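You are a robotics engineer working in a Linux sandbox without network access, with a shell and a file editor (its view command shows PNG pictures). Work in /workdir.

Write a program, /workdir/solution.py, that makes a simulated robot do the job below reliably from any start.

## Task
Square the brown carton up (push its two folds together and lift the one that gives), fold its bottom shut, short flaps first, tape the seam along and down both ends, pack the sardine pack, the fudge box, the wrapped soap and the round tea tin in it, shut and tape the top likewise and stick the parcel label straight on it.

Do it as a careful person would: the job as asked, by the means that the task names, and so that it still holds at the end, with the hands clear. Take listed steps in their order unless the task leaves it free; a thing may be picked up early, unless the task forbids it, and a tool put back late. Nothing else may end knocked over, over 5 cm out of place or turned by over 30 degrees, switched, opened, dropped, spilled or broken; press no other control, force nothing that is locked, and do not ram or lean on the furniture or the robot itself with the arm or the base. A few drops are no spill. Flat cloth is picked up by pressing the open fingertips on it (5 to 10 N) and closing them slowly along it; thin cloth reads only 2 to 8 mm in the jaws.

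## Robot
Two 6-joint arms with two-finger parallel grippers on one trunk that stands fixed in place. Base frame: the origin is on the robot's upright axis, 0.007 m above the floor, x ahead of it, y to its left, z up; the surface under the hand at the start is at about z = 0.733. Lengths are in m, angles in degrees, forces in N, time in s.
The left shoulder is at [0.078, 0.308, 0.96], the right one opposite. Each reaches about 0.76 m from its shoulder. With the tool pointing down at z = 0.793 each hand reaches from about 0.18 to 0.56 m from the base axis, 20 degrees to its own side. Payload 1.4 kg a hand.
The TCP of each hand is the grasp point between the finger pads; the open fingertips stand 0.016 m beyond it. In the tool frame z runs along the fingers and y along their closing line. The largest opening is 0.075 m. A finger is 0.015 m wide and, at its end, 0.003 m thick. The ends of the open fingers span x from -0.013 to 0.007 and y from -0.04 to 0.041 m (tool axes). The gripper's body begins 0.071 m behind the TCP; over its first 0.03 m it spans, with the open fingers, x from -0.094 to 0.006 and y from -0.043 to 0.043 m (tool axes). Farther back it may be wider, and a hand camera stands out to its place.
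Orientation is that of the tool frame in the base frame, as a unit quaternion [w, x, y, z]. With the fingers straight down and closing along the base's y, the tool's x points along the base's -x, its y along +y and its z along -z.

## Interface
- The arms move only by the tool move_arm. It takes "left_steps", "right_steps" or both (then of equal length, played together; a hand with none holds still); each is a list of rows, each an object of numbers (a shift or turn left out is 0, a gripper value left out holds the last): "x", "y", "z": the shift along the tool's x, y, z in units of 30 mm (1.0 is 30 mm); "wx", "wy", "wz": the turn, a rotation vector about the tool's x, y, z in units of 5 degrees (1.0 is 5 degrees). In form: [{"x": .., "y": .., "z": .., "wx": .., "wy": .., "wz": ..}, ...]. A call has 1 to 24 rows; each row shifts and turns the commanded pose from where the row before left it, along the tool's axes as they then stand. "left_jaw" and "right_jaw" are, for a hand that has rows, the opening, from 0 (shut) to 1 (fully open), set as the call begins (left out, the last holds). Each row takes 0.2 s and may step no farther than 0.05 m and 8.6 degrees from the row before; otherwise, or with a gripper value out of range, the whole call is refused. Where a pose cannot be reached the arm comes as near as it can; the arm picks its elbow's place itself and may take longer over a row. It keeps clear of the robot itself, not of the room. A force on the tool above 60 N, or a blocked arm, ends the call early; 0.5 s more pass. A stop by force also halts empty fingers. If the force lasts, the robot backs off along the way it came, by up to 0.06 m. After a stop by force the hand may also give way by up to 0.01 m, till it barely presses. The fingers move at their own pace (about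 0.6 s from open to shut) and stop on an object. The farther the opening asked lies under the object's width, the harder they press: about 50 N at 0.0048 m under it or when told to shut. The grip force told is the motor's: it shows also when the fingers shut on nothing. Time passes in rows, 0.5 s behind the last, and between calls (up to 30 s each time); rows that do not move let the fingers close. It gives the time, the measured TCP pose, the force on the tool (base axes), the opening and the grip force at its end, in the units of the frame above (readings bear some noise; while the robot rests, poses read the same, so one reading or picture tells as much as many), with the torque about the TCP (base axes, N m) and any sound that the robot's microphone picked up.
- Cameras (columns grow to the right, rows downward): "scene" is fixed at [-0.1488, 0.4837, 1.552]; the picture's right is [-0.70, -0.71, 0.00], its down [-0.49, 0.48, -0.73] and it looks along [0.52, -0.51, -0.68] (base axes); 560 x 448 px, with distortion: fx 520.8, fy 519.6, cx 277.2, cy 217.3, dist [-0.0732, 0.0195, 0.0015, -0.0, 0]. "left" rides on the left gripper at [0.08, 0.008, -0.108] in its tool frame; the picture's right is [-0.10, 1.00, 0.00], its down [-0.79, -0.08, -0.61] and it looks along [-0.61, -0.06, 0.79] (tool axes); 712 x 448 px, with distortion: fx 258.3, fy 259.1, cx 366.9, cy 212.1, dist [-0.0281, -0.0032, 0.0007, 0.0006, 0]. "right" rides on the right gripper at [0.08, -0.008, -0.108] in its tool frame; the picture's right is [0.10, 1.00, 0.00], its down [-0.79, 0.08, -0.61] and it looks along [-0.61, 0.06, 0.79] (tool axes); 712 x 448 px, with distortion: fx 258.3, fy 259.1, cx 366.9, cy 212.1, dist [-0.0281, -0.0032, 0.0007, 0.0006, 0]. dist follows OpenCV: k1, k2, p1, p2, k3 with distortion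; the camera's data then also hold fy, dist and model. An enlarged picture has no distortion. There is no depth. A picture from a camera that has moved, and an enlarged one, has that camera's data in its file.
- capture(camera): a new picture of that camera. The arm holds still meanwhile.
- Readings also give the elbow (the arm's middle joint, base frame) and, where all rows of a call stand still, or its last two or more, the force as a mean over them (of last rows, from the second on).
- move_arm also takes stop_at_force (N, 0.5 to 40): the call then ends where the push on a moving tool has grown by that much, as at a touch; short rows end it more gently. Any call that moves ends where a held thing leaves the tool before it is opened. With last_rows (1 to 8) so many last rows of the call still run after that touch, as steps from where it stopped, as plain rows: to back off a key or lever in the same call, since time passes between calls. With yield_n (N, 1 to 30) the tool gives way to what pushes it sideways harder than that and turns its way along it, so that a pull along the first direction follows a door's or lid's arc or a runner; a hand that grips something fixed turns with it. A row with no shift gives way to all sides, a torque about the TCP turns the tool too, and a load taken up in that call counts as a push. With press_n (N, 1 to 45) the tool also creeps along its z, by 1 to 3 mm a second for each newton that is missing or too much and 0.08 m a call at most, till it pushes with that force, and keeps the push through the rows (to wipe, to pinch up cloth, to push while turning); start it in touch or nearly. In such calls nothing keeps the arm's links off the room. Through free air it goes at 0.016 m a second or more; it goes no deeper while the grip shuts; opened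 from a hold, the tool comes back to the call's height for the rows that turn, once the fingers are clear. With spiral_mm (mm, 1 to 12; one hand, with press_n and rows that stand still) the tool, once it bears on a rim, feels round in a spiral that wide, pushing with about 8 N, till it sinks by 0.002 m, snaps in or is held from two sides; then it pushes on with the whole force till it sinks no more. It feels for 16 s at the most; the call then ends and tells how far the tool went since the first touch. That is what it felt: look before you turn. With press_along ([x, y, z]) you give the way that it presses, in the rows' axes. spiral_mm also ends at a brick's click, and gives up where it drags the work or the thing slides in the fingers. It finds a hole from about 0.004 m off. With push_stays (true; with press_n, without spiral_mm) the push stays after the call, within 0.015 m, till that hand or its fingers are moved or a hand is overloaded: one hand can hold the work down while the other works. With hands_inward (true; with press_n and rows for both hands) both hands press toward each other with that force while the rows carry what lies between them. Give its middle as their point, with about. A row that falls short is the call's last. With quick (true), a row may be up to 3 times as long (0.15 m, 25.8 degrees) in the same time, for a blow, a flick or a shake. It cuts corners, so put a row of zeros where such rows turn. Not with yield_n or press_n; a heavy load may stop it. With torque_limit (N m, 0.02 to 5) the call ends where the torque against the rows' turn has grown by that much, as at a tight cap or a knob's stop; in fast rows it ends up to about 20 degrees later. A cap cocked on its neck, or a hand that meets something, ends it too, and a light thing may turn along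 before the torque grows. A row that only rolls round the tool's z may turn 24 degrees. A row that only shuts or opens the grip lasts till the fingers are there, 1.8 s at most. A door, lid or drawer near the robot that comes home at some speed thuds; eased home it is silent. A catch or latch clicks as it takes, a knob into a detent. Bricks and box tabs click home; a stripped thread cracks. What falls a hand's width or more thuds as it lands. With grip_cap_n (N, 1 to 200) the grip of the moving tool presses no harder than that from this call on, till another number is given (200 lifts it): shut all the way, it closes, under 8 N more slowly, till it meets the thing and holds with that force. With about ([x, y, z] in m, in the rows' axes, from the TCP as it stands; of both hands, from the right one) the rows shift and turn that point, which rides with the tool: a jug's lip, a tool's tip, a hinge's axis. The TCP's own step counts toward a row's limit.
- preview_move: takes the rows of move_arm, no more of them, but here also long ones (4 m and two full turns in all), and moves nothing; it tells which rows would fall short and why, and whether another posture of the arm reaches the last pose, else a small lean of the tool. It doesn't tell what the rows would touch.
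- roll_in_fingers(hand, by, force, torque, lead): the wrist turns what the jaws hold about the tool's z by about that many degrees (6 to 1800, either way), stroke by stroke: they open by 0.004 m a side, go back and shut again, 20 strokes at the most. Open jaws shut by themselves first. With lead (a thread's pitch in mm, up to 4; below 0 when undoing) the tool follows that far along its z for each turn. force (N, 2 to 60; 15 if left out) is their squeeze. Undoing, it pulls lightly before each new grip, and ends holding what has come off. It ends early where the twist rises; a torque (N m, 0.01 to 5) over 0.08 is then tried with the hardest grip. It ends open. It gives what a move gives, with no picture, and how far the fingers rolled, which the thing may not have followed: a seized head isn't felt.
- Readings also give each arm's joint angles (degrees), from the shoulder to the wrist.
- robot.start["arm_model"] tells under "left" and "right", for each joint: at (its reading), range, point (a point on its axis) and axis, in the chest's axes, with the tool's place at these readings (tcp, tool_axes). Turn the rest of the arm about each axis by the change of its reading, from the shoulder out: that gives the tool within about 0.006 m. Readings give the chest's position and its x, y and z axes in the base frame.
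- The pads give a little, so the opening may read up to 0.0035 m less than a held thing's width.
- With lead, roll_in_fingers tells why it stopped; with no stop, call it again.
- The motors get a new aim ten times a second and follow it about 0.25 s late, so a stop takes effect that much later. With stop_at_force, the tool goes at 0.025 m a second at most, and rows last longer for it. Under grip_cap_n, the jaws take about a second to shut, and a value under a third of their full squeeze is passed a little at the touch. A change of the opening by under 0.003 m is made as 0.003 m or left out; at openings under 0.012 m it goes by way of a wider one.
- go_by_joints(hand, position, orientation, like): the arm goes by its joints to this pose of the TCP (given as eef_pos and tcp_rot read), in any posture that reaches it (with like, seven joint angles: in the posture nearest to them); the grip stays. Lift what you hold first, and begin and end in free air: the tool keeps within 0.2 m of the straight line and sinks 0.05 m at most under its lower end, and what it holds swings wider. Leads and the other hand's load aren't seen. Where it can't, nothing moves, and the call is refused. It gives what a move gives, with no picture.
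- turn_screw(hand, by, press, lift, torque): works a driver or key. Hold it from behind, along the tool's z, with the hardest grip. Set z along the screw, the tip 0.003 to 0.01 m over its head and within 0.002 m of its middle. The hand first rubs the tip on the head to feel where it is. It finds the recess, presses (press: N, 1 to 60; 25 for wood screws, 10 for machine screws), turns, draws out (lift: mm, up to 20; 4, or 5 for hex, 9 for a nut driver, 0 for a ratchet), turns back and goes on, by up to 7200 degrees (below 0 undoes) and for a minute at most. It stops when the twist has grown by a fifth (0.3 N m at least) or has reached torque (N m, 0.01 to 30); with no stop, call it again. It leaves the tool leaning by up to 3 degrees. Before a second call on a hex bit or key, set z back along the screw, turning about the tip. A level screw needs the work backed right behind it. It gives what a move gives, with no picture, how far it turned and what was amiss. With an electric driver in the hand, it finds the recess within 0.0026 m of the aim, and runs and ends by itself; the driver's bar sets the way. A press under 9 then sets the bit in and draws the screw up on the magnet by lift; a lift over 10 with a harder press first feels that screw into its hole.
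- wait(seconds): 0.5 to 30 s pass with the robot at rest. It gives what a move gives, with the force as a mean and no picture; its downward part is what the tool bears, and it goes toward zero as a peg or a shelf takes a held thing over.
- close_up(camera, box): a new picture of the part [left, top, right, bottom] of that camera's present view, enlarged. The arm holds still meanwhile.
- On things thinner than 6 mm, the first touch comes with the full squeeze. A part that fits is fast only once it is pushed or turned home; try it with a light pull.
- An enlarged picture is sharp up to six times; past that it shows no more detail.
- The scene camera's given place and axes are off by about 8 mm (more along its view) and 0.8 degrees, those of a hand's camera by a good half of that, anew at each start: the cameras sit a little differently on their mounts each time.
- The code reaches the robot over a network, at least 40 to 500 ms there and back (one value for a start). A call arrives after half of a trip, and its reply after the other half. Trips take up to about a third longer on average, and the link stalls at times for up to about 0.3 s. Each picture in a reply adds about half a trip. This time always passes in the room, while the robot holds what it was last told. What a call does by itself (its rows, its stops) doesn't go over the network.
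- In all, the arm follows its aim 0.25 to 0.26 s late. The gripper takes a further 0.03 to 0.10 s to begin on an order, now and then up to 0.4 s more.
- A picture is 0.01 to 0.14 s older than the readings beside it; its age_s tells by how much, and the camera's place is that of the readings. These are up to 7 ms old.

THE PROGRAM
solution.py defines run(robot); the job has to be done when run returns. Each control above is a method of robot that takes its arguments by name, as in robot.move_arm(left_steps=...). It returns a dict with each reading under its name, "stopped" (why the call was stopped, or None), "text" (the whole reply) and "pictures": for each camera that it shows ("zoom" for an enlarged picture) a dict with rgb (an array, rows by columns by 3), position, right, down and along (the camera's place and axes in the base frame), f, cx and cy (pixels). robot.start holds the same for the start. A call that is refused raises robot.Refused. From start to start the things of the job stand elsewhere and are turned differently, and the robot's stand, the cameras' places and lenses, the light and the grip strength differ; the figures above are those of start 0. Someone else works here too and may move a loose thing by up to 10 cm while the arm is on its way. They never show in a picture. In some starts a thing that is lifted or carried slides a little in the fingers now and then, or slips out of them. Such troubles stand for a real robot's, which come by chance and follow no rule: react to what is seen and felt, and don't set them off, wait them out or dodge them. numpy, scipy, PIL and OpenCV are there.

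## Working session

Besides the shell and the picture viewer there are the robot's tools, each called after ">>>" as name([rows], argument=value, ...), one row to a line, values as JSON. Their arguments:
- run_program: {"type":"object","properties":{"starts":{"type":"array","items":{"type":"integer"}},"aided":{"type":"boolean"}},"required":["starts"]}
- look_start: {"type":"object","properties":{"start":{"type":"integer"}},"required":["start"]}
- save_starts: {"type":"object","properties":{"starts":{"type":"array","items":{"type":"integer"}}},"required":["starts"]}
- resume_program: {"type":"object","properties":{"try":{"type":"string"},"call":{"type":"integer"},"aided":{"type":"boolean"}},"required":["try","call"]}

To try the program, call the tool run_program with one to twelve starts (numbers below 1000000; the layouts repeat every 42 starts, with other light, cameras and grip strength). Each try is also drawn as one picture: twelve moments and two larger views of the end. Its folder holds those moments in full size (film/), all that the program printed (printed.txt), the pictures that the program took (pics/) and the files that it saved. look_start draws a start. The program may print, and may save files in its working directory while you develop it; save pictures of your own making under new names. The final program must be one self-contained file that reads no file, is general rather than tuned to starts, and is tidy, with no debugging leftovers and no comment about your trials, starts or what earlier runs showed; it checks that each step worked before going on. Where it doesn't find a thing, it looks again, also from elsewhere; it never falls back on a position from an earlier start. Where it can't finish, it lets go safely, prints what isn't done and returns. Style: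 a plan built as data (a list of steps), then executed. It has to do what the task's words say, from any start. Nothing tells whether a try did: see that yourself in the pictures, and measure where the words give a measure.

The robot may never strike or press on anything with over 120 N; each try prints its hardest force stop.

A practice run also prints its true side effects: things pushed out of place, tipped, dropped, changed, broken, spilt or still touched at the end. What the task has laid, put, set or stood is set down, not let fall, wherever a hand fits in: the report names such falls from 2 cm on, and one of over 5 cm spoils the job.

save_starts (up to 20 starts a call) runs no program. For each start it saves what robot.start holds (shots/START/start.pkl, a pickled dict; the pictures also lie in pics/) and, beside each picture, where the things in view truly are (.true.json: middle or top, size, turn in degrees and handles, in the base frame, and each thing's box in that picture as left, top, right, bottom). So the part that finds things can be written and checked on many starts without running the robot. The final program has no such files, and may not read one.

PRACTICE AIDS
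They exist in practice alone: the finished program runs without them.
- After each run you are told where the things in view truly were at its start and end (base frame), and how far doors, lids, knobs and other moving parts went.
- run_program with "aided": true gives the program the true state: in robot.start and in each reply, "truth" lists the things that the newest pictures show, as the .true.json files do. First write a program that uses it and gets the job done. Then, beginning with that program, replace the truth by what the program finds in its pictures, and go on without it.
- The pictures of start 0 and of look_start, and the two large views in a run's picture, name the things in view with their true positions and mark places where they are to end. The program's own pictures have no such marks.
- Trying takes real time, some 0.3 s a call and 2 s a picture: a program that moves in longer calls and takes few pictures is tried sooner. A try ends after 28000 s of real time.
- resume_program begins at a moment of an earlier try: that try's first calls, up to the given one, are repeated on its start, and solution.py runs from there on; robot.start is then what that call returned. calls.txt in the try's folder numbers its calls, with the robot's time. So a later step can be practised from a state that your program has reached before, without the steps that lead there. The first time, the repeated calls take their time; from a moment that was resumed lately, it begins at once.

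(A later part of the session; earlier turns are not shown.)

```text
truly, parts that move: brown carton front bottom flap turns from 90 (shut) to 0 (open) degrees: 0 at the start, 0 to 0 on the way, 0 at the end; brown carton back bottom flap turns from 90 (shut) to 0 (open) degrees: 0 at the start, 0 to 0 on the way, 0 at the end; brown carton left bottom flap turns from 90 (shut) to 0 (open) degrees: 0 at the start, 0 to 0 on the way, 0 at the end; brown carton back wall turns from 90 (shut) to 0 (open) degrees: 178 at the start, 112.5 to 178 on the way, 112.5 at the end; brown carton left wall turns from 90 (shut) to 0 (open) degrees: 2 at the start, 2 to 67.5 on the way, 67.5 at the end; brown carton front top flap turns from 90 (shut) to 0 (open) degrees: 0 at the start, 0 to 0 on the way, 0 at the end; brown carton left top flap turns from 90 (shut) to 0 (open) degrees: 0 at the start, 0 to 0 on the way, 0 at the end; brown carton back top flap turns from 90 (shut) to 0 (open) degrees: 0 at the start, 0 to 0 on the way, 0 at the end

start 42: the program ran to its end; ended at 2981 s after 1529 calls; force stops 0; side effects: none; picture: runs/129_start42/film.png
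truly, at the start (base frame, m): brown carton middle [0.383, -0.198, 0.735], turned -92.0 degrees; sardine pack middle [0.251, 0.129, 0.747], turned -98.0 degrees; brown carton inside top [0.338, -0.196, 0.822], turned -92.0 degrees; fudge box middle [0.261, -0.013, 0.752], turned 67.0 degrees; wrapped soap middle [0.414, 0.101, 0.747], turned -79.0 degrees; round tea tin middle [0.392, 0.005, 0.752], turned -177.0 degrees; parcel label middle [0.513, 0.055, 0.809], turned -103.0 degrees; brown carton left bottom flap middle [0.294, -0.16, 0.742], turned to 0.0 degrees (shut 90.0, open 0.0); brown carton left wall middle [0.384, -0.163, 0.742], turned to 2.0 degrees (shut 90.0, open 0.0); brown carton front bottom flap middle [0.289, -0.195, 0.735], turned to 0.0 degrees (shut 90.0, open 0.0); brown carton left top flap middle [0.474, -0.165, 0.742], turned to 0.0 degrees (shut 90.0, open 0.0); brown carton front top flap middle [0.477, -0.201, 0.735], turned to 0.0 degrees (shut 90.0, open 0.0); brown carton back wall middle [0.378, -0.368, 0.745], turned to 178.0 degrees (shut 90.0, open 0.0); brown carton back bottom flap middle [0.284, -0.365, 0.745], turned to 0.0 degrees (shut 90.0, open 0.0); brown carton right bottom flap middle [0.287, -0.4, 0.738], turned to -0.0 degrees (shut 90.0, open 0.0); brown carton right wall middle [0.376, -0.403, 0.738], turned to 2.0 degrees (shut 90.0, open 0.0)
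truly, at the end (base frame, m): brown carton middle [0.455, -0.162, 0.786], turned -55.0 degrees; parcel label middle [0.383, -0.211, 0.838], turned -144.0 degrees; brown carton back top flap middle [0.348, -0.237, 0.836], turned to 90.2 degrees (shut 90.0, open 0.0); brown carton back wall middle [0.313, -0.262, 0.786], turned to 90.1 degrees (shut 90.0, open 0.0); brown carton right top flap middle [0.429, -0.276, 0.833], turned to 89.9 degrees (shut 90.0, open 0.0); brown carton right wall middle [0.454, -0.311, 0.786], turned to 89.9 degrees (shut 90.0, open 0.0); brown carton front top flap middle [0.419, -0.186, 0.836], turned to 90.2 degrees (shut 90.0, open 0.0); brown carton left top flap middle [0.338, -0.148, 0.833], turned to 89.9 degrees (shut 90.0, open 0.0); label feeder middle [0.538, 0.049, 0.771], turned -103.0 degrees; brown carton left wall middle [0.313, -0.112, 0.786], turned to 89.9 degrees (shut 90.0, open 0.0); blue tape gun middle [0.465, -0.656, 0.762], turned 19.0 degrees; carton leaflet middle [0.653, -0.247, 0.866], turned -85.0 degrees
truly, parts that move: brown carton left bottom flap turns from 90 (shut) to 0 (open) degrees: 0 at the start, -1.4 to 145.4 on the way, 89.7 at the end; brown carton left wall turns from 90 (shut) to 0 (open) degrees: 2 at the start, 2 to 135 on the way, 89.9 at the end; brown carton front bottom flap turns from 90 (shut) to 0 (open) degrees: 0 at the start, 0 to 90.3 on the way, 90 at the end; brown carton left top flap turns from 90 (shut) to 0 (open) degrees: 0 at the start, 0 to 116.6 on the way, 89.9 at the end; brown carton front top flap turns from 90 (shut) to 0 (open) degrees: 0 at the start, -1.5 to 90.3 on the way, 90.2 at the end; brown carton back wall turns from 90 (shut) to 0 (open) degrees: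 178 at the start, 45 to 178 on the way, 90.1 at the end; brown carton back bottom flap turns from 90 (shut) to 0 (open) degrees: 0 at the start, -16.9 to 90.3 on the way, 90 at the end; brown carton right bottom flap turns from 90 (shut) to 0 (open) degrees: -0 at the start, -1.2 to 131.4 on the way, 89.7 at the end
Could not set the carton handy for taping: the carton is not where it was put.
Could not pack the fudge box: stopped in row 6 (right hand): the held thing left the tool; the commanded pose is now the measured one.

start 44: the program ran to its end; ended at 2907 s after 1807 calls; force stops 0; side effects: none; picture: runs/129_start44/film.png
truly, at the start (base frame, m): brown carton middle [0.299, -0.274, 0.742], turned -106.0 degrees; sardine pack middle [0.385, 0.076, 0.753], turned 143.0 degrees; brown carton inside top [0.256, -0.262, 0.829], turned -106.0 degrees; fudge box middle [0.291, -0.024, 0.759], turned -29.0 degrees; wrapped soap middle [0.435, -0.055, 0.754], turned -154.0 degrees; round tea tin middle [0.533, 0.146, 0.761], turned 79.0 degrees; parcel label middle [0.547, -0.092, 0.816], turned -105.0 degrees; brown carton left wall middle [0.309, -0.24, 0.749], turned to 2.0 degrees (shut 90.0, open 0.0); brown carton left bottom flap middle [0.222, -0.215, 0.749], turned to 0.0 degrees (shut 90.0, open 0.0); brown carton front bottom flap middle [0.209, -0.248, 0.742], turned to 0.0 degrees (shut 90.0, open 0.0); brown carton back wall middle [0.252, -0.437, 0.752], turned to 178.0 degrees (shut 90.0, open 0.0); brown carton left top flap middle [0.395, -0.265, 0.749], turned to 0.0 degrees (shut 90.0, open 0.0); brown carton front top flap middle [0.389, -0.3, 0.742], turned to 0.0 degrees (shut 90.0, open 0.0); brown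 carton back bottom flap middle [0.162, -0.411, 0.752], turned to 0.0 degrees (shut 90.0, open 0.0); brown carton back top flap middle [0.342, -0.463, 0.752], turned to 0.0 degrees (shut 90.0, open 0.0); brown carton right wall middle [0.242, -0.471, 0.745], turned to 2.0 degrees (shut 90.0, open 0.0)
truly, at the end (base frame, m): brown carton middle [0.46, -0.172, 0.793], turned -50.0 degrees; parcel label middle [0.398, -0.227, 0.845], turned -139.0 degrees; brown carton back top flap middle [0.365, -0.261, 0.844], turned to 90.2 degrees (shut 90.0, open 0.0); brown carton back wall middle [0.332, -0.289, 0.793], turned to 92.1 degrees (shut 90.0, open 0.0); brown carton right top flap middle [0.446, -0.292, 0.84], turned to 89.9 degrees (shut 90.0, open 0.0); brown carton left top flap middle [0.346, -0.17, 0.84], turned to 89.9 degrees (shut 90.0, open 0.0); brown carton front top flap middle [0.427, -0.2, 0.843], turned to 90.2 degrees (shut 90.0, open 0.0); brown carton right wall middle [0.475, -0.324, 0.793], turned to 87.9 degrees (shut 90.0, open 0.0); brown carton left wall middle [0.317, -0.138, 0.793], turned to 87.9 degrees (shut 90.0, open 0.0); brown carton back bottom flap middle [0.365, -0.261, 0.742], turned to 90.0 degrees (shut 90.0, open 0.0); label feeder middle [0.573, -0.099, 0.778], turned -105.0 degrees; blue tape gun middle [0.294, -0.655, 0.77], turned -7.0 degrees
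truly, parts that move: brown carton left wall turns from 90 (shut) to 0 (open) degrees: 2 at the start, 2 to 135 on the way, 87.9 at the end; brown carton left bottom flap turns from 90 (shut) to 0 (open) degrees: 0 at the start, 0 to 140.8 on the way, 89.7 at the end; brown carton front bottom flap turns from 90 (shut) to 0 (open) degrees: 0 at the start, 0 to 90.3 on the way, 90 at the end; brown carton back wall turns from 90 (shut) to 0 (open) degrees: 178 at the start, 45 to 178 on the way, 92.1 at the end; brown carton left top flap turns from 90 (shut) to 0 (open) degrees: 0 at the start, 0 to 100.2 on the way, 89.9 at the end; brown carton front top flap turns from 90 (shut) to 0 (open) degrees: 0 at the start, -1 to 90.3 on the way, 90.2 at the end; brown carton back bottom flap turns from 90 (shut) to 0 (open) degrees: 0 at the start, -18.6 to 90.3 on the way, 90 at the end; brown carton back top flap turns from 90 (shut) to 0 (open) degrees: 0 at the start, -17.2 to 90.3 on the way, 90.2 at the end
Could not tape the bottom: the tape gun's roller left its way.
Could not fold the short top flaps: the short flaps sprang back too far.
Could not tape the top: the right hand was held up.

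start 46: the program ran to its end; ended at 2421 s after 1288 calls; force stops 0; side effects: none; picture: runs/129_start46/film.png
truly, at the start (base frame, m): brown carton middle [0.371, -0.158, 0.751], turned -95.0 degrees; sardine pack middle [0.264, 0.197, 0.763], turned -78.0 degrees; brown carton inside top [0.327, -0.154, 0.838], turned -95.0 degrees; fudge box middle [0.458, 0.225, 0.767], turned 163.0 degrees; wrapped soap middle [0.337, 0.0, 0.763], turned 1.0 degrees; round tea tin middle [0.233, 0.04, 0.77], turned -100.0 degrees; parcel label middle [0.519, 0.09, 0.825], turned -95.0 degrees; brown carton left wall middle [0.374, -0.123, 0.758], turned to 2.0 degrees (shut 90.0, open 0.0); brown carton front bottom flap middle [0.278, -0.149, 0.751], turned to 0.0 degrees (shut 90.0, open 0.0); brown carton left bottom flap middle [0.285, -0.115, 0.758], turned to 0.0 degrees (shut 90.0, open 0.0); brown carton left top flap middle [0.464, -0.131, 0.758], turned to 0.0 degrees (shut 90.0, open 0.0); brown carton front top flap middle [0.464, -0.166, 0.751], turned to 0.0 degrees (shut 90.0, open 0.0); brown carton back wall middle [0.355, -0.327, 0.761], turned to 178.0 degrees (shut 90.0, open 0.0); brown carton back bottom flap middle [0.262, -0.318, 0.761], turned to 0.0 degrees (shut 90.0, open 0.0); brown carton back top flap middle [0.449, -0.336, 0.761], turned to 0.0 degrees (shut 90.0, open 0.0); brown carton right wall middle [0.352, -0.362, 0.754], turned to 2.0 degrees (shut 90.0, open 0.0)
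truly, at the end (base frame, m): brown carton middle [0.475, -0.149, 0.802], turned -50.0 degrees; parcel label middle [0.411, -0.202, 0.854], turned -140.0 degrees; brown carton back top flap middle [0.375, -0.233, 0.852], turned to 90.2 degrees (shut 90.0, open 0.0); brown carton back wall middle [0.342, -0.26, 0.802], turned to 90.2 degrees (shut 90.0, open 0.0); brown carton right top flap middle [0.459, -0.265, 0.849], turned to 89.9 degrees (shut 90.0, open 0.0); brown carton left top flap middle [0.358, -0.144, 0.849], turned to 89.9 degrees (shut 90.0, open 0.0); brown carton left wall middle [0.331, -0.111, 0.802], turned to 89.8 degrees (shut 90.0, open 0.0); brown carton right wall middle [0.486, -0.299, 0.802], turned to 89.8 degrees (shut 90.0, open 0.0); brown carton back bottom flap middle [0.375, -0.233, 0.751], turned to 90.0 degrees (shut 90.0, open 0.0); brown carton front top flap middle [0.442, -0.177, 0.852], turned to 90.2 degrees (shut 90.0, open 0.0); blue tape gun middle [0.335, -0.604, 0.778], turned 12.0 degrees; label feeder middle [0.545, 0.087, 0.787], turned -95.0 degrees
truly, parts that move: brown carton left wall turns from 90 (shut) to 0 (open) degrees: 2 at the start, 2 to 135 on the way, 89.8 at the end; brown carton front bottom flap turns from 90 (shut) to 0 (open) degrees: 0 at the start, -5.2 to 90.3 on the way, 90 at the end; brown carton left bottom flap turns from 90 (shut) to 0 (open) degrees: 0 at the start, -2.3 to 136.5 on the way, 89.7 at the end; brown carton left top flap turns from 90 (shut) to 0 (open) degrees: 0 at the start, -1.7 to 126.5 on the way, 89.9 at the end; brown carton front top flap turns from 90 (shut) to 0 (open) degrees: 0 at the start, -1.5 to 90.3 on the way, 90.2 at the end; brown carton back wall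 turns from 90 (shut) to 0 (open) degrees: 178 at the start, 45 to 178 on the way, 90.2 at the end; brown carton back bottom flap turns from 90 (shut) to 0 (open) degrees: 0 at the start, -18.2 to 90.3 on the way, 90 at the end; brown carton back top flap turns from 90 (shut) to 0 (open) degrees: 0 at the start, 0 to 90.3 on the way, 90.2 at the end

start 47: the program ran to its end; ended at 1391 s after 584 calls; force stops 0; side effects: gift carton is still touched; picture: runs/129_start47/film.png
truly, at the start (base frame, m): brown carton middle [0.559, -0.234, 0.747], turned -107.0 degrees; sardine pack middle [0.446, 0.19, 0.76], turned -41.0 degrees; brown carton inside top [0.516, -0.221, 0.834], turned -107.0 degrees; fudge box middle [0.443, 0.029, 0.763], turned -14.0 degrees; wrapped soap middle [0.576, 0.091, 0.76], turned 36.0 degrees; round tea tin middle [0.576, -0.055, 0.765], turned -117.0 degrees; parcel label middle [0.689, -0.034, 0.821], turned -107.0 degrees; brown carton front bottom flap middle [0.469, -0.206, 0.747], turned to 0.0 degrees (shut 90.0, open 0.0); brown carton left bottom flap middle [0.483, -0.174, 0.754], turned to 0.0 degrees (shut 90.0, open 0.0); brown carton back bottom flap middle [0.42, -0.369, 0.757], turned to 0.0 degrees (shut 90.0, open 0.0); brown carton left wall middle [0.569, -0.2, 0.754], turned to 2.0 degrees (shut 90.0, open 0.0); brown carton back wall middle [0.509, -0.396, 0.757], turned to 178.0 degrees (shut 90.0, open 0.0); brown carton left top flap middle [0.655, -0.227, 0.754], turned to 0.0 degrees (shut 90.0, open 0.0); brown carton front top flap middle [0.649, -0.261, 0.747], turned to 0.0 degrees (shut 90.0, open 0.0); brown carton back top flap middle [0.599, -0.424, 0.757], turned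 to 0.0 degrees (shut 90.0, open 0.0)
truly, at the end (base frame, m): brown carton middle [0.238, -0.181, 0.881], turned -50.0 degrees; sardine pack middle [0.446, 0.19, 0.76], turned -41.0 degrees; brown carton inside top [0.304, -0.125, 0.927], turned -50.0 degrees; fudge box middle [0.402, 0.078, 0.763], turned -85.0 degrees; wrapped soap middle [0.576, 0.091, 0.76], turned 36.0 degrees; round tea tin middle [0.576, -0.035, 0.765], turned -115.0 degrees; parcel label middle [0.689, -0.034, 0.821], turned -107.0 degrees; brown carton front bottom flap middle [0.248, -0.171, 0.972], turned to 20.7 degrees (shut 90.0, open 0.0); brown carton right bottom flap middle [0.366, -0.203, 0.973], turned to -8.9 degrees (shut 90.0, open 0.0); brown carton left bottom flap middle [0.208, -0.017, 0.97], turned to 7.9 degrees (shut 90.0, open 0.0); brown carton right wall middle [0.362, -0.199, 0.883], turned to 108.9 degrees (shut 90.0, open 0.0); brown carton back bottom flap middle [0.327, -0.032, 0.976], turned to -1.3 degrees (shut 90.0, open 0.0); brown carton left wall middle [0.204, -0.014, 0.88], turned to 108.9 degrees (shut 90.0, open 0.0); brown carton front top flap middle [0.243, -0.178, 0.787], turned to 5.7 degrees (shut 90.0, open 0.0); brown carton right top flap middle [0.364, -0.2, 0.793], turned to -0.7 degrees (shut 90.0, open 0.0); brown carton back wall middle [0.328, -0.033, 0.882], turned to 71.1 degrees (shut 90.0, open 0.0)
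truly, parts that move: brown carton front bottom flap turns from 90 (shut) to 0 (open) degrees: 0 at the start, 0 to 39.9 on the way, 20.7 at the end; brown carton left bottom flap turns from 90 (shut) to 0 (open) degrees: 0 at the start, -6.2 to 21.1 on the way, 7.9 at the end; brown carton back bottom flap turns from 90 (shut) to 0 (open) degrees: 0 at the start, -10.1 to 1.1 on the way, -1.3 at the end; brown carton left wall turns from 90 (shut) to 0 (open) degrees: 2 at the start, 2 to 135 on the way, 108.9 at the end; brown carton back wall turns from 90 (shut) to 0 (open) degrees: 178 at the start, 45 to 178 on the way, 71.1 at the end; brown carton left top flap turns from 90 (shut) to 0 (open) degrees: 0 at the start, 0 to 1.3 on the way, 1.1 at the end; brown carton front top flap turns from 90 (shut) to 0 (open) degrees: 0 at the start, -1.8 to 17.9 on the way, 5.7 at the end; brown carton back top flap turns from 90 (shut) to 0 (open) degrees: 0 at the start, -3.6 to 9.2 on the way, 1.4 at the end
Could not square the carton: the carton did not stay square.
Could not crease the short bottom flaps: the right hand was held up.
Could not crease the short bottom flaps: the right hand was held up.
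Could not crease the short bottom flaps: the right hand was held up.
Could not crease the short bottom flaps: the right hand was held up.
Could not crease the short bottom flaps: the right hand was held up.
Could not crease the short bottom flaps: the right hand was held up.

start 48: the program ran to its end; ended at 1974 s after 1537 calls; force stops 0; side effects: none; picture: runs/129_start48/film.png
truly, at the start (base frame, m): brown carton middle [0.413, -0.276, 0.75], turned -107.0 degrees; sardine pack middle [0.362, 0.155, 0.761], turned -134.0 degrees; brown carton inside top [0.37, -0.263, 0.837], turned -107.0 degrees; fudge box middle [0.269, 0.027, 0.765], turned 44.0 degrees; wrapped soap middle [0.384, -0.047, 0.762], turned 175.0 degrees; round tea tin middle [0.589, 0.156, 0.768], turned 154.0 degrees; parcel label middle [0.556, 0.017, 0.824], turned -100.0 degrees; brown carton front bottom flap middle [0.323, -0.249, 0.75], turned to 0.0 degrees (shut 90.0, open 0.0); brown carton left bottom flap middle [0.337, -0.216, 0.757], turned to 0.0 degrees (shut 90.0, open 0.0); brown carton back bottom flap middle [0.274, -0.411, 0.76], turned to 0.0 degrees (shut 90.0, open 0.0); brown carton left wall middle [0.423, -0.242, 0.757], turned to 2.0 degrees (shut 90.0, open 0.0); brown carton back wall middle [0.364, -0.439, 0.76], turned to 178.0 degrees (shut 90.0, open 0.0); brown carton left top flap middle [0.509, -0.268, 0.757], turned to 0.0 degrees (shut 90.0, open 0.0); brown carton front top flap middle [0.503, -0.303, 0.75], turned to 0.0 degrees (shut 90.0, open 0.0); brown carton back top flap middle [0.454, -0.466, 0.76], turned to 0.0 degrees (shut 90.0, open 0.0)
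truly, at the end (base frame, m): brown carton middle [0.473, -0.144, 0.801], turned -50.0 degrees; parcel label middle [0.407, -0.203, 0.853], turned -141.0 degrees; brown carton back top flap middle [0.375, -0.229, 0.851], turned to 90.2 degrees (shut 90.0, open 0.0); brown carton right top flap middle [0.458, -0.261, 0.848], turned to 89.9 degrees (shut 90.0, open 0.0); brown carton back wall middle [0.342, -0.257, 0.801], turned to 90.7 degrees (shut 90.0, open 0.0); brown carton right wall middle [0.486, -0.294, 0.801], turned to 89.3 degrees (shut 90.0, open 0.0); brown carton front top flap middle [0.44, -0.171, 0.851], turned to 90.2 degrees (shut 90.0, open 0.0); brown carton left top flap middle [0.357, -0.14, 0.848], turned to 89.9 degrees (shut 90.0, open 0.0); brown carton left wall middle [0.329, -0.107, 0.801], turned to 89.3 degrees (shut 90.0, open 0.0); label feeder middle [0.582, 0.013, 0.786], turned -100.0 degrees; blue tape gun middle [0.502, -0.597, 0.777], turned -6.0 degrees
truly, parts that move: brown carton front bottom flap turns from 90 (shut) to 0 (open) degrees: 0 at the start, -0.2 to 90.3 on the way, 90 at the end; brown carton left bottom flap turns from 90 (shut) to 0 (open) degrees: 0 at the start, -0.4 to 138.3 on the way, 89.7 at the end; brown carton back bottom flap turns from 90 (shut) to 0 (open) degrees: 0 at the start, -8.7 to 90.3 on the way, 90 at the end; brown carton left wall turns from 90 (shut) to 0 (open) degrees: 2 at the start, 2 to 135 on the way, 89.3 at the end; brown carton back wall turns from 90 (shut) to 0 (open) degrees: 178 at the start, 45 to 178 on the way, 90.7 at the end; brown carton left top flap turns from 90 (shut) to 0 (open) degrees: 0 at the start, -0.7 to 120.2 on the way, 89.9 at the end; brown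 carton front top flap turns from 90 (shut) to 0 (open) degrees: 0 at the start, -1 to 90.3 on the way, 90.2 at the end; brown carton back top flap turns from 90 (shut) to 0 (open) degrees: 0 at the start, 0 to 90.3 on the way, 90.2 at the end
Could not tape the bottom: stopped in row 4 (right hand): the held thing left the tool; the commanded pose is now the measured one.

start 49: the program ran to its end; ended at 2415 s after 1398 calls; force stops 0; side effects: none; picture: runs/129_start49/film.png
truly, at the start (base frame, m): brown carton middle [0.462, -0.329, 0.738], turned -98.0 degrees; sardine pack middle [0.411, 0.12, 0.75], turned 166.0 degrees; brown carton inside top [0.418, -0.323, 0.825], turned -98.0 degrees; fudge box middle [0.409, -0.11, 0.754], turned 57.0 degrees; wrapped soap middle [0.446, 0.002, 0.75], turned -86.0 degrees; round tea tin middle [0.287, -0.148, 0.756], turned -127.0 degrees; parcel label middle [0.557, -0.031, 0.812], turned -104.0 degrees; brown carton left bottom flap middle [0.378, -0.282, 0.745], turned to 0.0 degrees (shut 90.0, open 0.0); brown carton front bottom flap middle [0.369, -0.316, 0.738], turned to 0.0 degrees (shut 90.0, open 0.0); brown carton back bottom flap middle [0.345, -0.484, 0.748], turned to 0.0 degrees (shut 90.0, open 0.0); brown carton left wall middle [0.467, -0.294, 0.745], turned to 2.0 degrees (shut 90.0, open 0.0); brown carton right bottom flap middle [0.344, -0.519, 0.741], turned to -0.0 degrees (shut 90.0, open 0.0); brown carton back wall middle [0.438, -0.497, 0.748], turned to 178.0 degrees (shut 90.0, open 0.0); brown carton right wall middle [0.433, -0.532, 0.741], turned to 2.0 degrees (shut 90.0, open 0.0); brown carton left top flap middle [0.556, -0.307, 0.745], turned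 to 0.0 degrees (shut 90.0, open 0.0); brown carton front top flap middle [0.555, -0.343, 0.738], turned to 0.0 degrees (shut 90.0, open 0.0)
truly, at the end (base frame, m): brown carton middle [0.479, -0.148, 0.789], turned -52.0 degrees; parcel label middle [0.412, -0.201, 0.841], turned -142.0 degrees; brown carton back top flap middle [0.377, -0.229, 0.839], turned to 90.2 degrees (shut 90.0, open 0.0); brown carton back wall middle [0.343, -0.256, 0.789], turned to 90.2 degrees (shut 90.0, open 0.0); brown carton right top flap middle [0.46, -0.264, 0.836], turned to 89.9 degrees (shut 90.0, open 0.0); brown carton left top flap middle [0.363, -0.14, 0.836], turned to 89.9 degrees (shut 90.0, open 0.0); brown carton left wall middle [0.336, -0.107, 0.789], turned to 89.8 degrees (shut 90.0, open 0.0); brown carton right wall middle [0.487, -0.298, 0.789], turned to 89.8 degrees (shut 90.0, open 0.0); brown carton back bottom flap middle [0.377, -0.229, 0.738], turned to 90.0 degrees (shut 90.0, open 0.0); brown carton front top flap middle [0.446, -0.175, 0.839], turned to 90.2 degrees (shut 90.0, open 0.0); label feeder middle [0.583, -0.038, 0.774], turned -104.0 degrees; blue tape gun middle [0.336, -0.729, 0.765], turned 8.0 degrees
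truly, parts that move: brown carton left bottom flap turns from 90 (shut) to 0 (open) degrees: 0 at the start, -2.3 to 147.9 on the way, 89.7 at the end; brown carton front bottom flap turns from 90 (shut) to 0 (open) degrees: 0 at the start, -6.1 to 90.3 on the way, 90 at the end; brown carton back bottom flap turns from 90 (shut) to 0 (open) degrees: 0 at the start, -8.3 to 90.3 on the way, 90 at the end; brown carton left wall turns from 90 (shut) to 0 (open) degrees: 2 at the start, 2 to 135 on the way, 89.8 at the end; brown carton right bottom flap turns from 90 (shut) to 0 (open) degrees: -0 at the start, -1.1 to 138.1 on the way, 89.7 at the end; brown carton back wall turns from 90 (shut) to 0 (open) degrees: 178 at the start, 45 to 178 on the way, 90.2 at the end; brown carton right wall turns from 90 (shut) to 0 (open) degrees: 2 at the start, 2 to 135 on the way, 89.8 at the end; brown carton left top flap turns from 90 (shut) to 0 (open) degrees: 0 at the start, 0 to 113.4 on the way, 89.9 at the end

start 50: the program ran to its end; ended at 2448 s after 1409 calls; force stops 0; side effects: none; picture: runs/129_start50/film.png
truly, at the start (base frame, m): brown carton middle [0.332, -0.209, 0.751], turned -94.0 degrees; sardine pack middle [0.415, 0.174, 0.763], turned -162.0 degrees; brown carton inside top [0.287, -0.206, 0.838], turned -94.0 degrees; fudge box middle [0.313, 0.01, 0.766], turned -29.0 degrees; wrapped soap middle [0.296, 0.199, 0.762], turned 178.0 degrees; round tea tin middle [0.466, -0.063, 0.769], turned 175.0 degrees; parcel label middle [0.476, 0.041, 0.824], turned -94.0 degrees; brown carton left wall middle [0.334, -0.174, 0.758], turned to 2.0 degrees (shut 90.0, open 0.0); brown carton left bottom flap middle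 [0.245, -0.167, 0.758], turned to 0.0 degrees (shut 90.0, open 0.0); brown carton front bottom flap middle [0.238, -0.202, 0.751], turned to 0.0 degrees (shut 90.0, open 0.0); brown carton left top flap middle [0.424, -0.181, 0.758], turned to 0.0 degrees (shut 90.0, open 0.0); brown carton front top flap middle [0.425, -0.216, 0.751], turned to 0.0 degrees (shut 90.0, open 0.0); brown carton back wall middle [0.319, -0.379, 0.761], turned to 178.0 degrees (shut 90.0, open 0.0); brown carton back bottom flap middle [0.225, -0.371, 0.761], turned to 0.0 degrees (shut 90.0, open 0.0); brown carton back top flap middle [0.412, -0.386, 0.761], turned to 0.0 degrees (shut 90.0, open 0.0); brown carton right wall middle [0.316, -0.414, 0.754], turned to 2.0 degrees (shut 90.0, open 0.0)
truly, at the end (base frame, m): brown carton middle [0.477, -0.147, 0.802], turned -48.0 degrees; parcel label middle [0.413, -0.202, 0.854], turned -137.0 degrees; brown carton back top flap middle [0.379, -0.234, 0.852], turned to 90.2 degrees (shut 90.0, open 0.0); brown carton back wall middle [0.347, -0.262, 0.802], turned to 90.1 degrees (shut 90.0, open 0.0); brown carton right top flap middle [0.464, -0.263, 0.848], turned to 89.9 degrees (shut 90.0, open 0.0); brown carton left top flap middle [0.36, -0.146, 0.848], turned to 89.9 degrees (shut 90.0, open 0.0); brown carton left wall middle [0.331, -0.114, 0.802], turned to 89.9 degrees (shut 90.0, open 0.0); brown carton front top flap middle [0.445, -0.176, 0.852], turned to 90.2 degrees (shut 90.0, open 0.0); label feeder middle [0.502, 0.039, 0.787], turned -94.0 degrees; brown carton right wall middle [0.493, -0.296, 0.802], turned to 89.9 degrees (shut 90.0, open 0.0); brown carton back bottom flap middle [0.379, -0.234, 0.751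], turned to 90.0 degrees (shut 90.0, open 0.0); blue tape gun middle [0.298, -0.658, 0.778], turned 11.0 degrees; carton leaflet middle [0.708, -0.323, 0.882], turned -94.0 degrees
truly, parts that move: brown carton left wall turns from 90 (shut) to 0 (open) degrees: 2 at the start, 2 to 135 on the way, 89.9 at the end; brown carton left bottom flap turns from 90 (shut) to 0 (open) degrees: 0 at the start, -0.5 to 140.8 on the way, 89.7 at the end; brown carton front bottom flap turns from 90 (shut) to 0 (open) degrees: 0 at the start, -6.7 to 90.3 on the way, 90 at the end; brown carton left top flap turns from 90 (shut) to 0 (open) degrees: 0 at the start, 0 to 125.6 on the way, 89.9 at the end; brown carton front top flap turns from 90 (shut) to 0 (open) degrees: 0 at the start, -0.1 to 90.3 on the way, 90.2 at the end; brown carton back wall turns from 90 (shut) to 0 (open) degrees: 178 at the start, 45 to 178 on the way, 90.1 at the end; brown carton back bottom flap turns from 90 (shut) to 0 (open) degrees: 0 at the start, -19.1 to 90.3 on the way, 90 at the end; brown carton back top flap turns from 90 (shut) to 0 (open) degrees: 0 at the start, -5.3 to 90.3 on the way, 90.2 at the end

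start 55: the program ran to its end; ended at 2335 s after 1393 calls; force stops 0; side effects: none; picture: runs/129_start55/film.png
truly, at the start (base frame, m): sardine pack middle [0.428, 0.185, 0.752], turned 80.0 degrees; brown carton inside top [0.457, -0.176, 0.828], turned -110.0 degrees; fudge box middle [0.329, 0.064, 0.757], turned -62.0 degrees; wrapped soap middle [0.54, 0.133, 0.754], turned -97.0 degrees; round tea tin middle [0.453, 0.032, 0.757], turned -163.0 degrees; parcel label middle [0.617, 0.043, 0.814], turned -90.0 degrees; brown carton back bottom flap middle [0.354, -0.319, 0.751], turned to 0.0 degrees (shut 90.0, open 0.0); brown carton front bottom flap middle [0.411, -0.159, 0.741], turned to 0.0 degrees (shut 90.0, open 0.0); brown carton left bottom flap middle [0.427, -0.128, 0.748], turned to 0.0 degrees (shut 90.0, open 0.0); brown carton right bottom flap middle [0.345, -0.354, 0.744], turned to -0.0 degrees (shut 90.0, open 0.0); brown carton back wall middle [0.442, -0.351, 0.751], turned to 178.0 degrees (shut 90.0, open 0.0); brown carton left wall middle [0.511, -0.158, 0.748], turned to 2.0 degrees (shut 90.0, open 0.0); brown carton right wall middle [0.43, -0.384, 0.744], turned to 2.0 degrees (shut 90.0, open 0.0); brown carton back top flap middle [0.53, -0.383, 0.751], turned to 0.0 degrees (shut 90.0, open 0.0); brown carton front top flap middle [0.588, -0.223, 0.741], turned to 0.0 degrees (shut 90.0, open 0.0); brown carton left top flap middle [0.596, -0.189, 0.748], turned to 0.0 degrees (shut 90.0, open 0.0)
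truly, at the end (base frame, m): brown carton middle [0.489, -0.148, 0.791], turned -50.0 degrees; parcel label middle [0.422, -0.205, 0.844], turned -140.0 degrees; brown carton back top flap middle [0.389, -0.232, 0.842], turned to 90.2 degrees (shut 90.0, open 0.0); brown carton back wall middle [0.357, -0.26, 0.791], turned to 90.1 degrees (shut 90.0, open 0.0); brown carton right top flap middle [0.474, -0.264, 0.838], turned to 89.9 degrees (shut 90.0, open 0.0); brown carton left top flap middle [0.372, -0.144, 0.838], turned to 89.9 degrees (shut 90.0, open 0.0); brown carton right wall middle [0.502, -0.297, 0.791], turned to 89.9 degrees (shut 90.0, open 0.0); brown carton left wall middle [0.344, -0.111, 0.791], turned to 89.9 degrees (shut 90.0, open 0.0); brown carton back bottom flap middle [0.389, -0.232, 0.741], turned to 90.0 degrees (shut 90.0, open 0.0); brown carton front top flap middle [0.456, -0.176, 0.842], turned to 90.2 degrees (shut 90.0, open 0.0); blue tape gun middle [0.438, -0.587, 0.768], turned -21.0 degrees; label feeder middle [0.643, 0.043, 0.777], turned -90.0 degrees
truly, parts that move: brown carton back bottom flap turns from 90 (shut) to 0 (open) degrees: 0 at the start, -17.3 to 90.3 on the way, 90 at the end; brown carton front bottom flap turns from 90 (shut) to 0 (open) degrees: 0 at the start, -2.1 to 90.3 on the way, 90 at the end; brown carton left bottom flap turns from 90 (shut) to 0 (open) degrees: 0 at the start, -0.6 to 136.6 on the way, 89.7 at the end; brown carton right bottom flap turns from 90 (shut) to 0 (open) degrees: -0 at the start, -1.7 to 130.8 on the way, 89.7 at the end; brown carton back wall turns from 90 (shut) to 0 (open) degrees: 178 at the start, 45 to 178 on the way, 90.1 at the end; brown carton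 left wall turns from 90 (shut) to 0 (open) degrees: 2 at the start, 2 to 135 on the way, 89.9 at the end; brown carton right wall turns from 90 (shut) to 0 (open) degrees: 2 at the start, 2 to 135 on the way, 89.9 at the end; brown carton back top flap turns from 90 (shut) to 0 (open) degrees: 0 at the start, -0.3 to 90.3 on the way, 90.2 at the end

start 61: the program ran to its end; ended at 2875 s after 1615 calls; force stops 0; side effects: none; picture: runs/129_start61/film.png
truly, at the start (base frame, m): brown carton middle [0.421, -0.144, 0.744], turned -109.0 degrees; sardine pack middle [0.398, 0.217, 0.756], turned -123.0 degrees; brown carton inside top [0.378, -0.13, 0.83], turned -109.0 degrees; fudge box middle [0.281, 0.132, 0.76], turned 77.0 degrees; wrapped soap middle [0.554, 0.258, 0.755], turned 10.0 degrees; round tea tin middle [0.378, 0.089, 0.76], turned 163.0 degrees; parcel label middle [0.5, 0.105, 0.817], turned -89.0 degrees; brown carton left bottom flap middle [0.347, -0.082, 0.751], turned to 0.0 degrees (shut 90.0, open 0.0); brown carton front bottom flap middle [0.332, -0.114, 0.744], turned to 0.0 degrees (shut 90.0, open 0.0); label feeder middle [0.526, 0.106, 0.779], turned -89.0 degrees; brown carton left wall middle [0.432, -0.111, 0.751], turned to 2.0 degrees (shut 90.0, open 0.0); brown carton back bottom flap middle [0.277, -0.275, 0.754], turned to 0.0 degrees (shut 90.0, open 0.0); brown carton right bottom flap middle [0.27, -0.31, 0.747], turned to -0.0 degrees (shut 90.0, open 0.0); brown carton back wall middle [0.366, -0.305, 0.754], turned to 178.0 degrees (shut 90.0, open 0.0); brown carton left top flap middle [0.517, -0.14, 0.751], turned to 0.0 degrees (shut 90.0, open 0.0); brown carton right wall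 middle [0.355, -0.339, 0.747], turned to 2.0 degrees (shut 90.0, open 0.0)
truly, at the end (base frame, m): brown carton middle [0.482, -0.153, 0.794], turned -51.0 degrees; parcel label middle [0.415, -0.204, 0.847], turned -141.0 degrees; brown carton back top flap middle [0.381, -0.236, 0.845], turned to 90.2 degrees (shut 90.0, open 0.0); brown carton back wall middle [0.347, -0.263, 0.794], turned to 90.3 degrees (shut 90.0, open 0.0); brown carton right top flap middle [0.464, -0.269, 0.841], turned to 89.9 degrees (shut 90.0, open 0.0); brown carton left top flap middle [0.365, -0.147, 0.841], turned to 89.9 degrees (shut 90.0, open 0.0); brown carton left wall middle [0.338, -0.114, 0.794], turned to 89.7 degrees (shut 90.0, open 0.0); brown carton right wall middle [0.491, -0.303, 0.794], turned to 89.7 degrees (shut 90.0, open 0.0); brown carton front top flap middle [0.448, -0.18, 0.845], turned to 90.2 degrees (shut 90.0, open 0.0); label feeder middle [0.526, 0.106, 0.779], turned -89.0 degrees; blue tape gun middle [0.423, -0.608, 0.771], turned -11.0 degrees
truly, parts that move: brown carton left bottom flap turns from 90 (shut) to 0 (open) degrees: 0 at the start, -0.7 to 132.2 on the way, 89.7 at the end; brown carton front bottom flap turns from 90 (shut) to 0 (open) degrees: 0 at the start, -1.9 to 90.3 on the way, 90 at the end; brown carton left wall turns from 90 (shut) to 0 (open) degrees: 2 at the start, 2 to 135 on the way, 89.7 at the end; brown carton back bottom flap turns from 90 (shut) to 0 (open) degrees: 0 at the start, -17.7 to 90.3 on the way, 90 at the end; brown carton right bottom flap turns from 90 (shut) to 0 (open) degrees: -0 at the start, -0.4 to 137.8 on the way, 89.7 at the end; brown carton back wall turns from 90 (shut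) to 0 (open) degrees: 178 at the start, 45 to 178 on the way, 90.3 at the end; brown carton left top flap turns from 90 (shut) to 0 (open) degrees: 0 at the start, 0 to 121.7 on the way, 89.9 at the end; brown carton right wall turns from 90 (shut) to 0 (open) degrees: 2 at the start, 2 to 135 on the way, 89.7 at the end
Could not open the carton and stand it up: the carton was moved.
Could not tape the bottom: stopped in row 7 (right hand): the held thing left the tool; the commanded pose is now the measured one.
Could not tape the bottom: stopped in row 8 (right hand): the held thing left the tool; the commanded pose is now the measured one.
Could not tape the bottom: stopped in row 8 (right hand): the held thing left the tool; the commanded pose is now the measured one.
```

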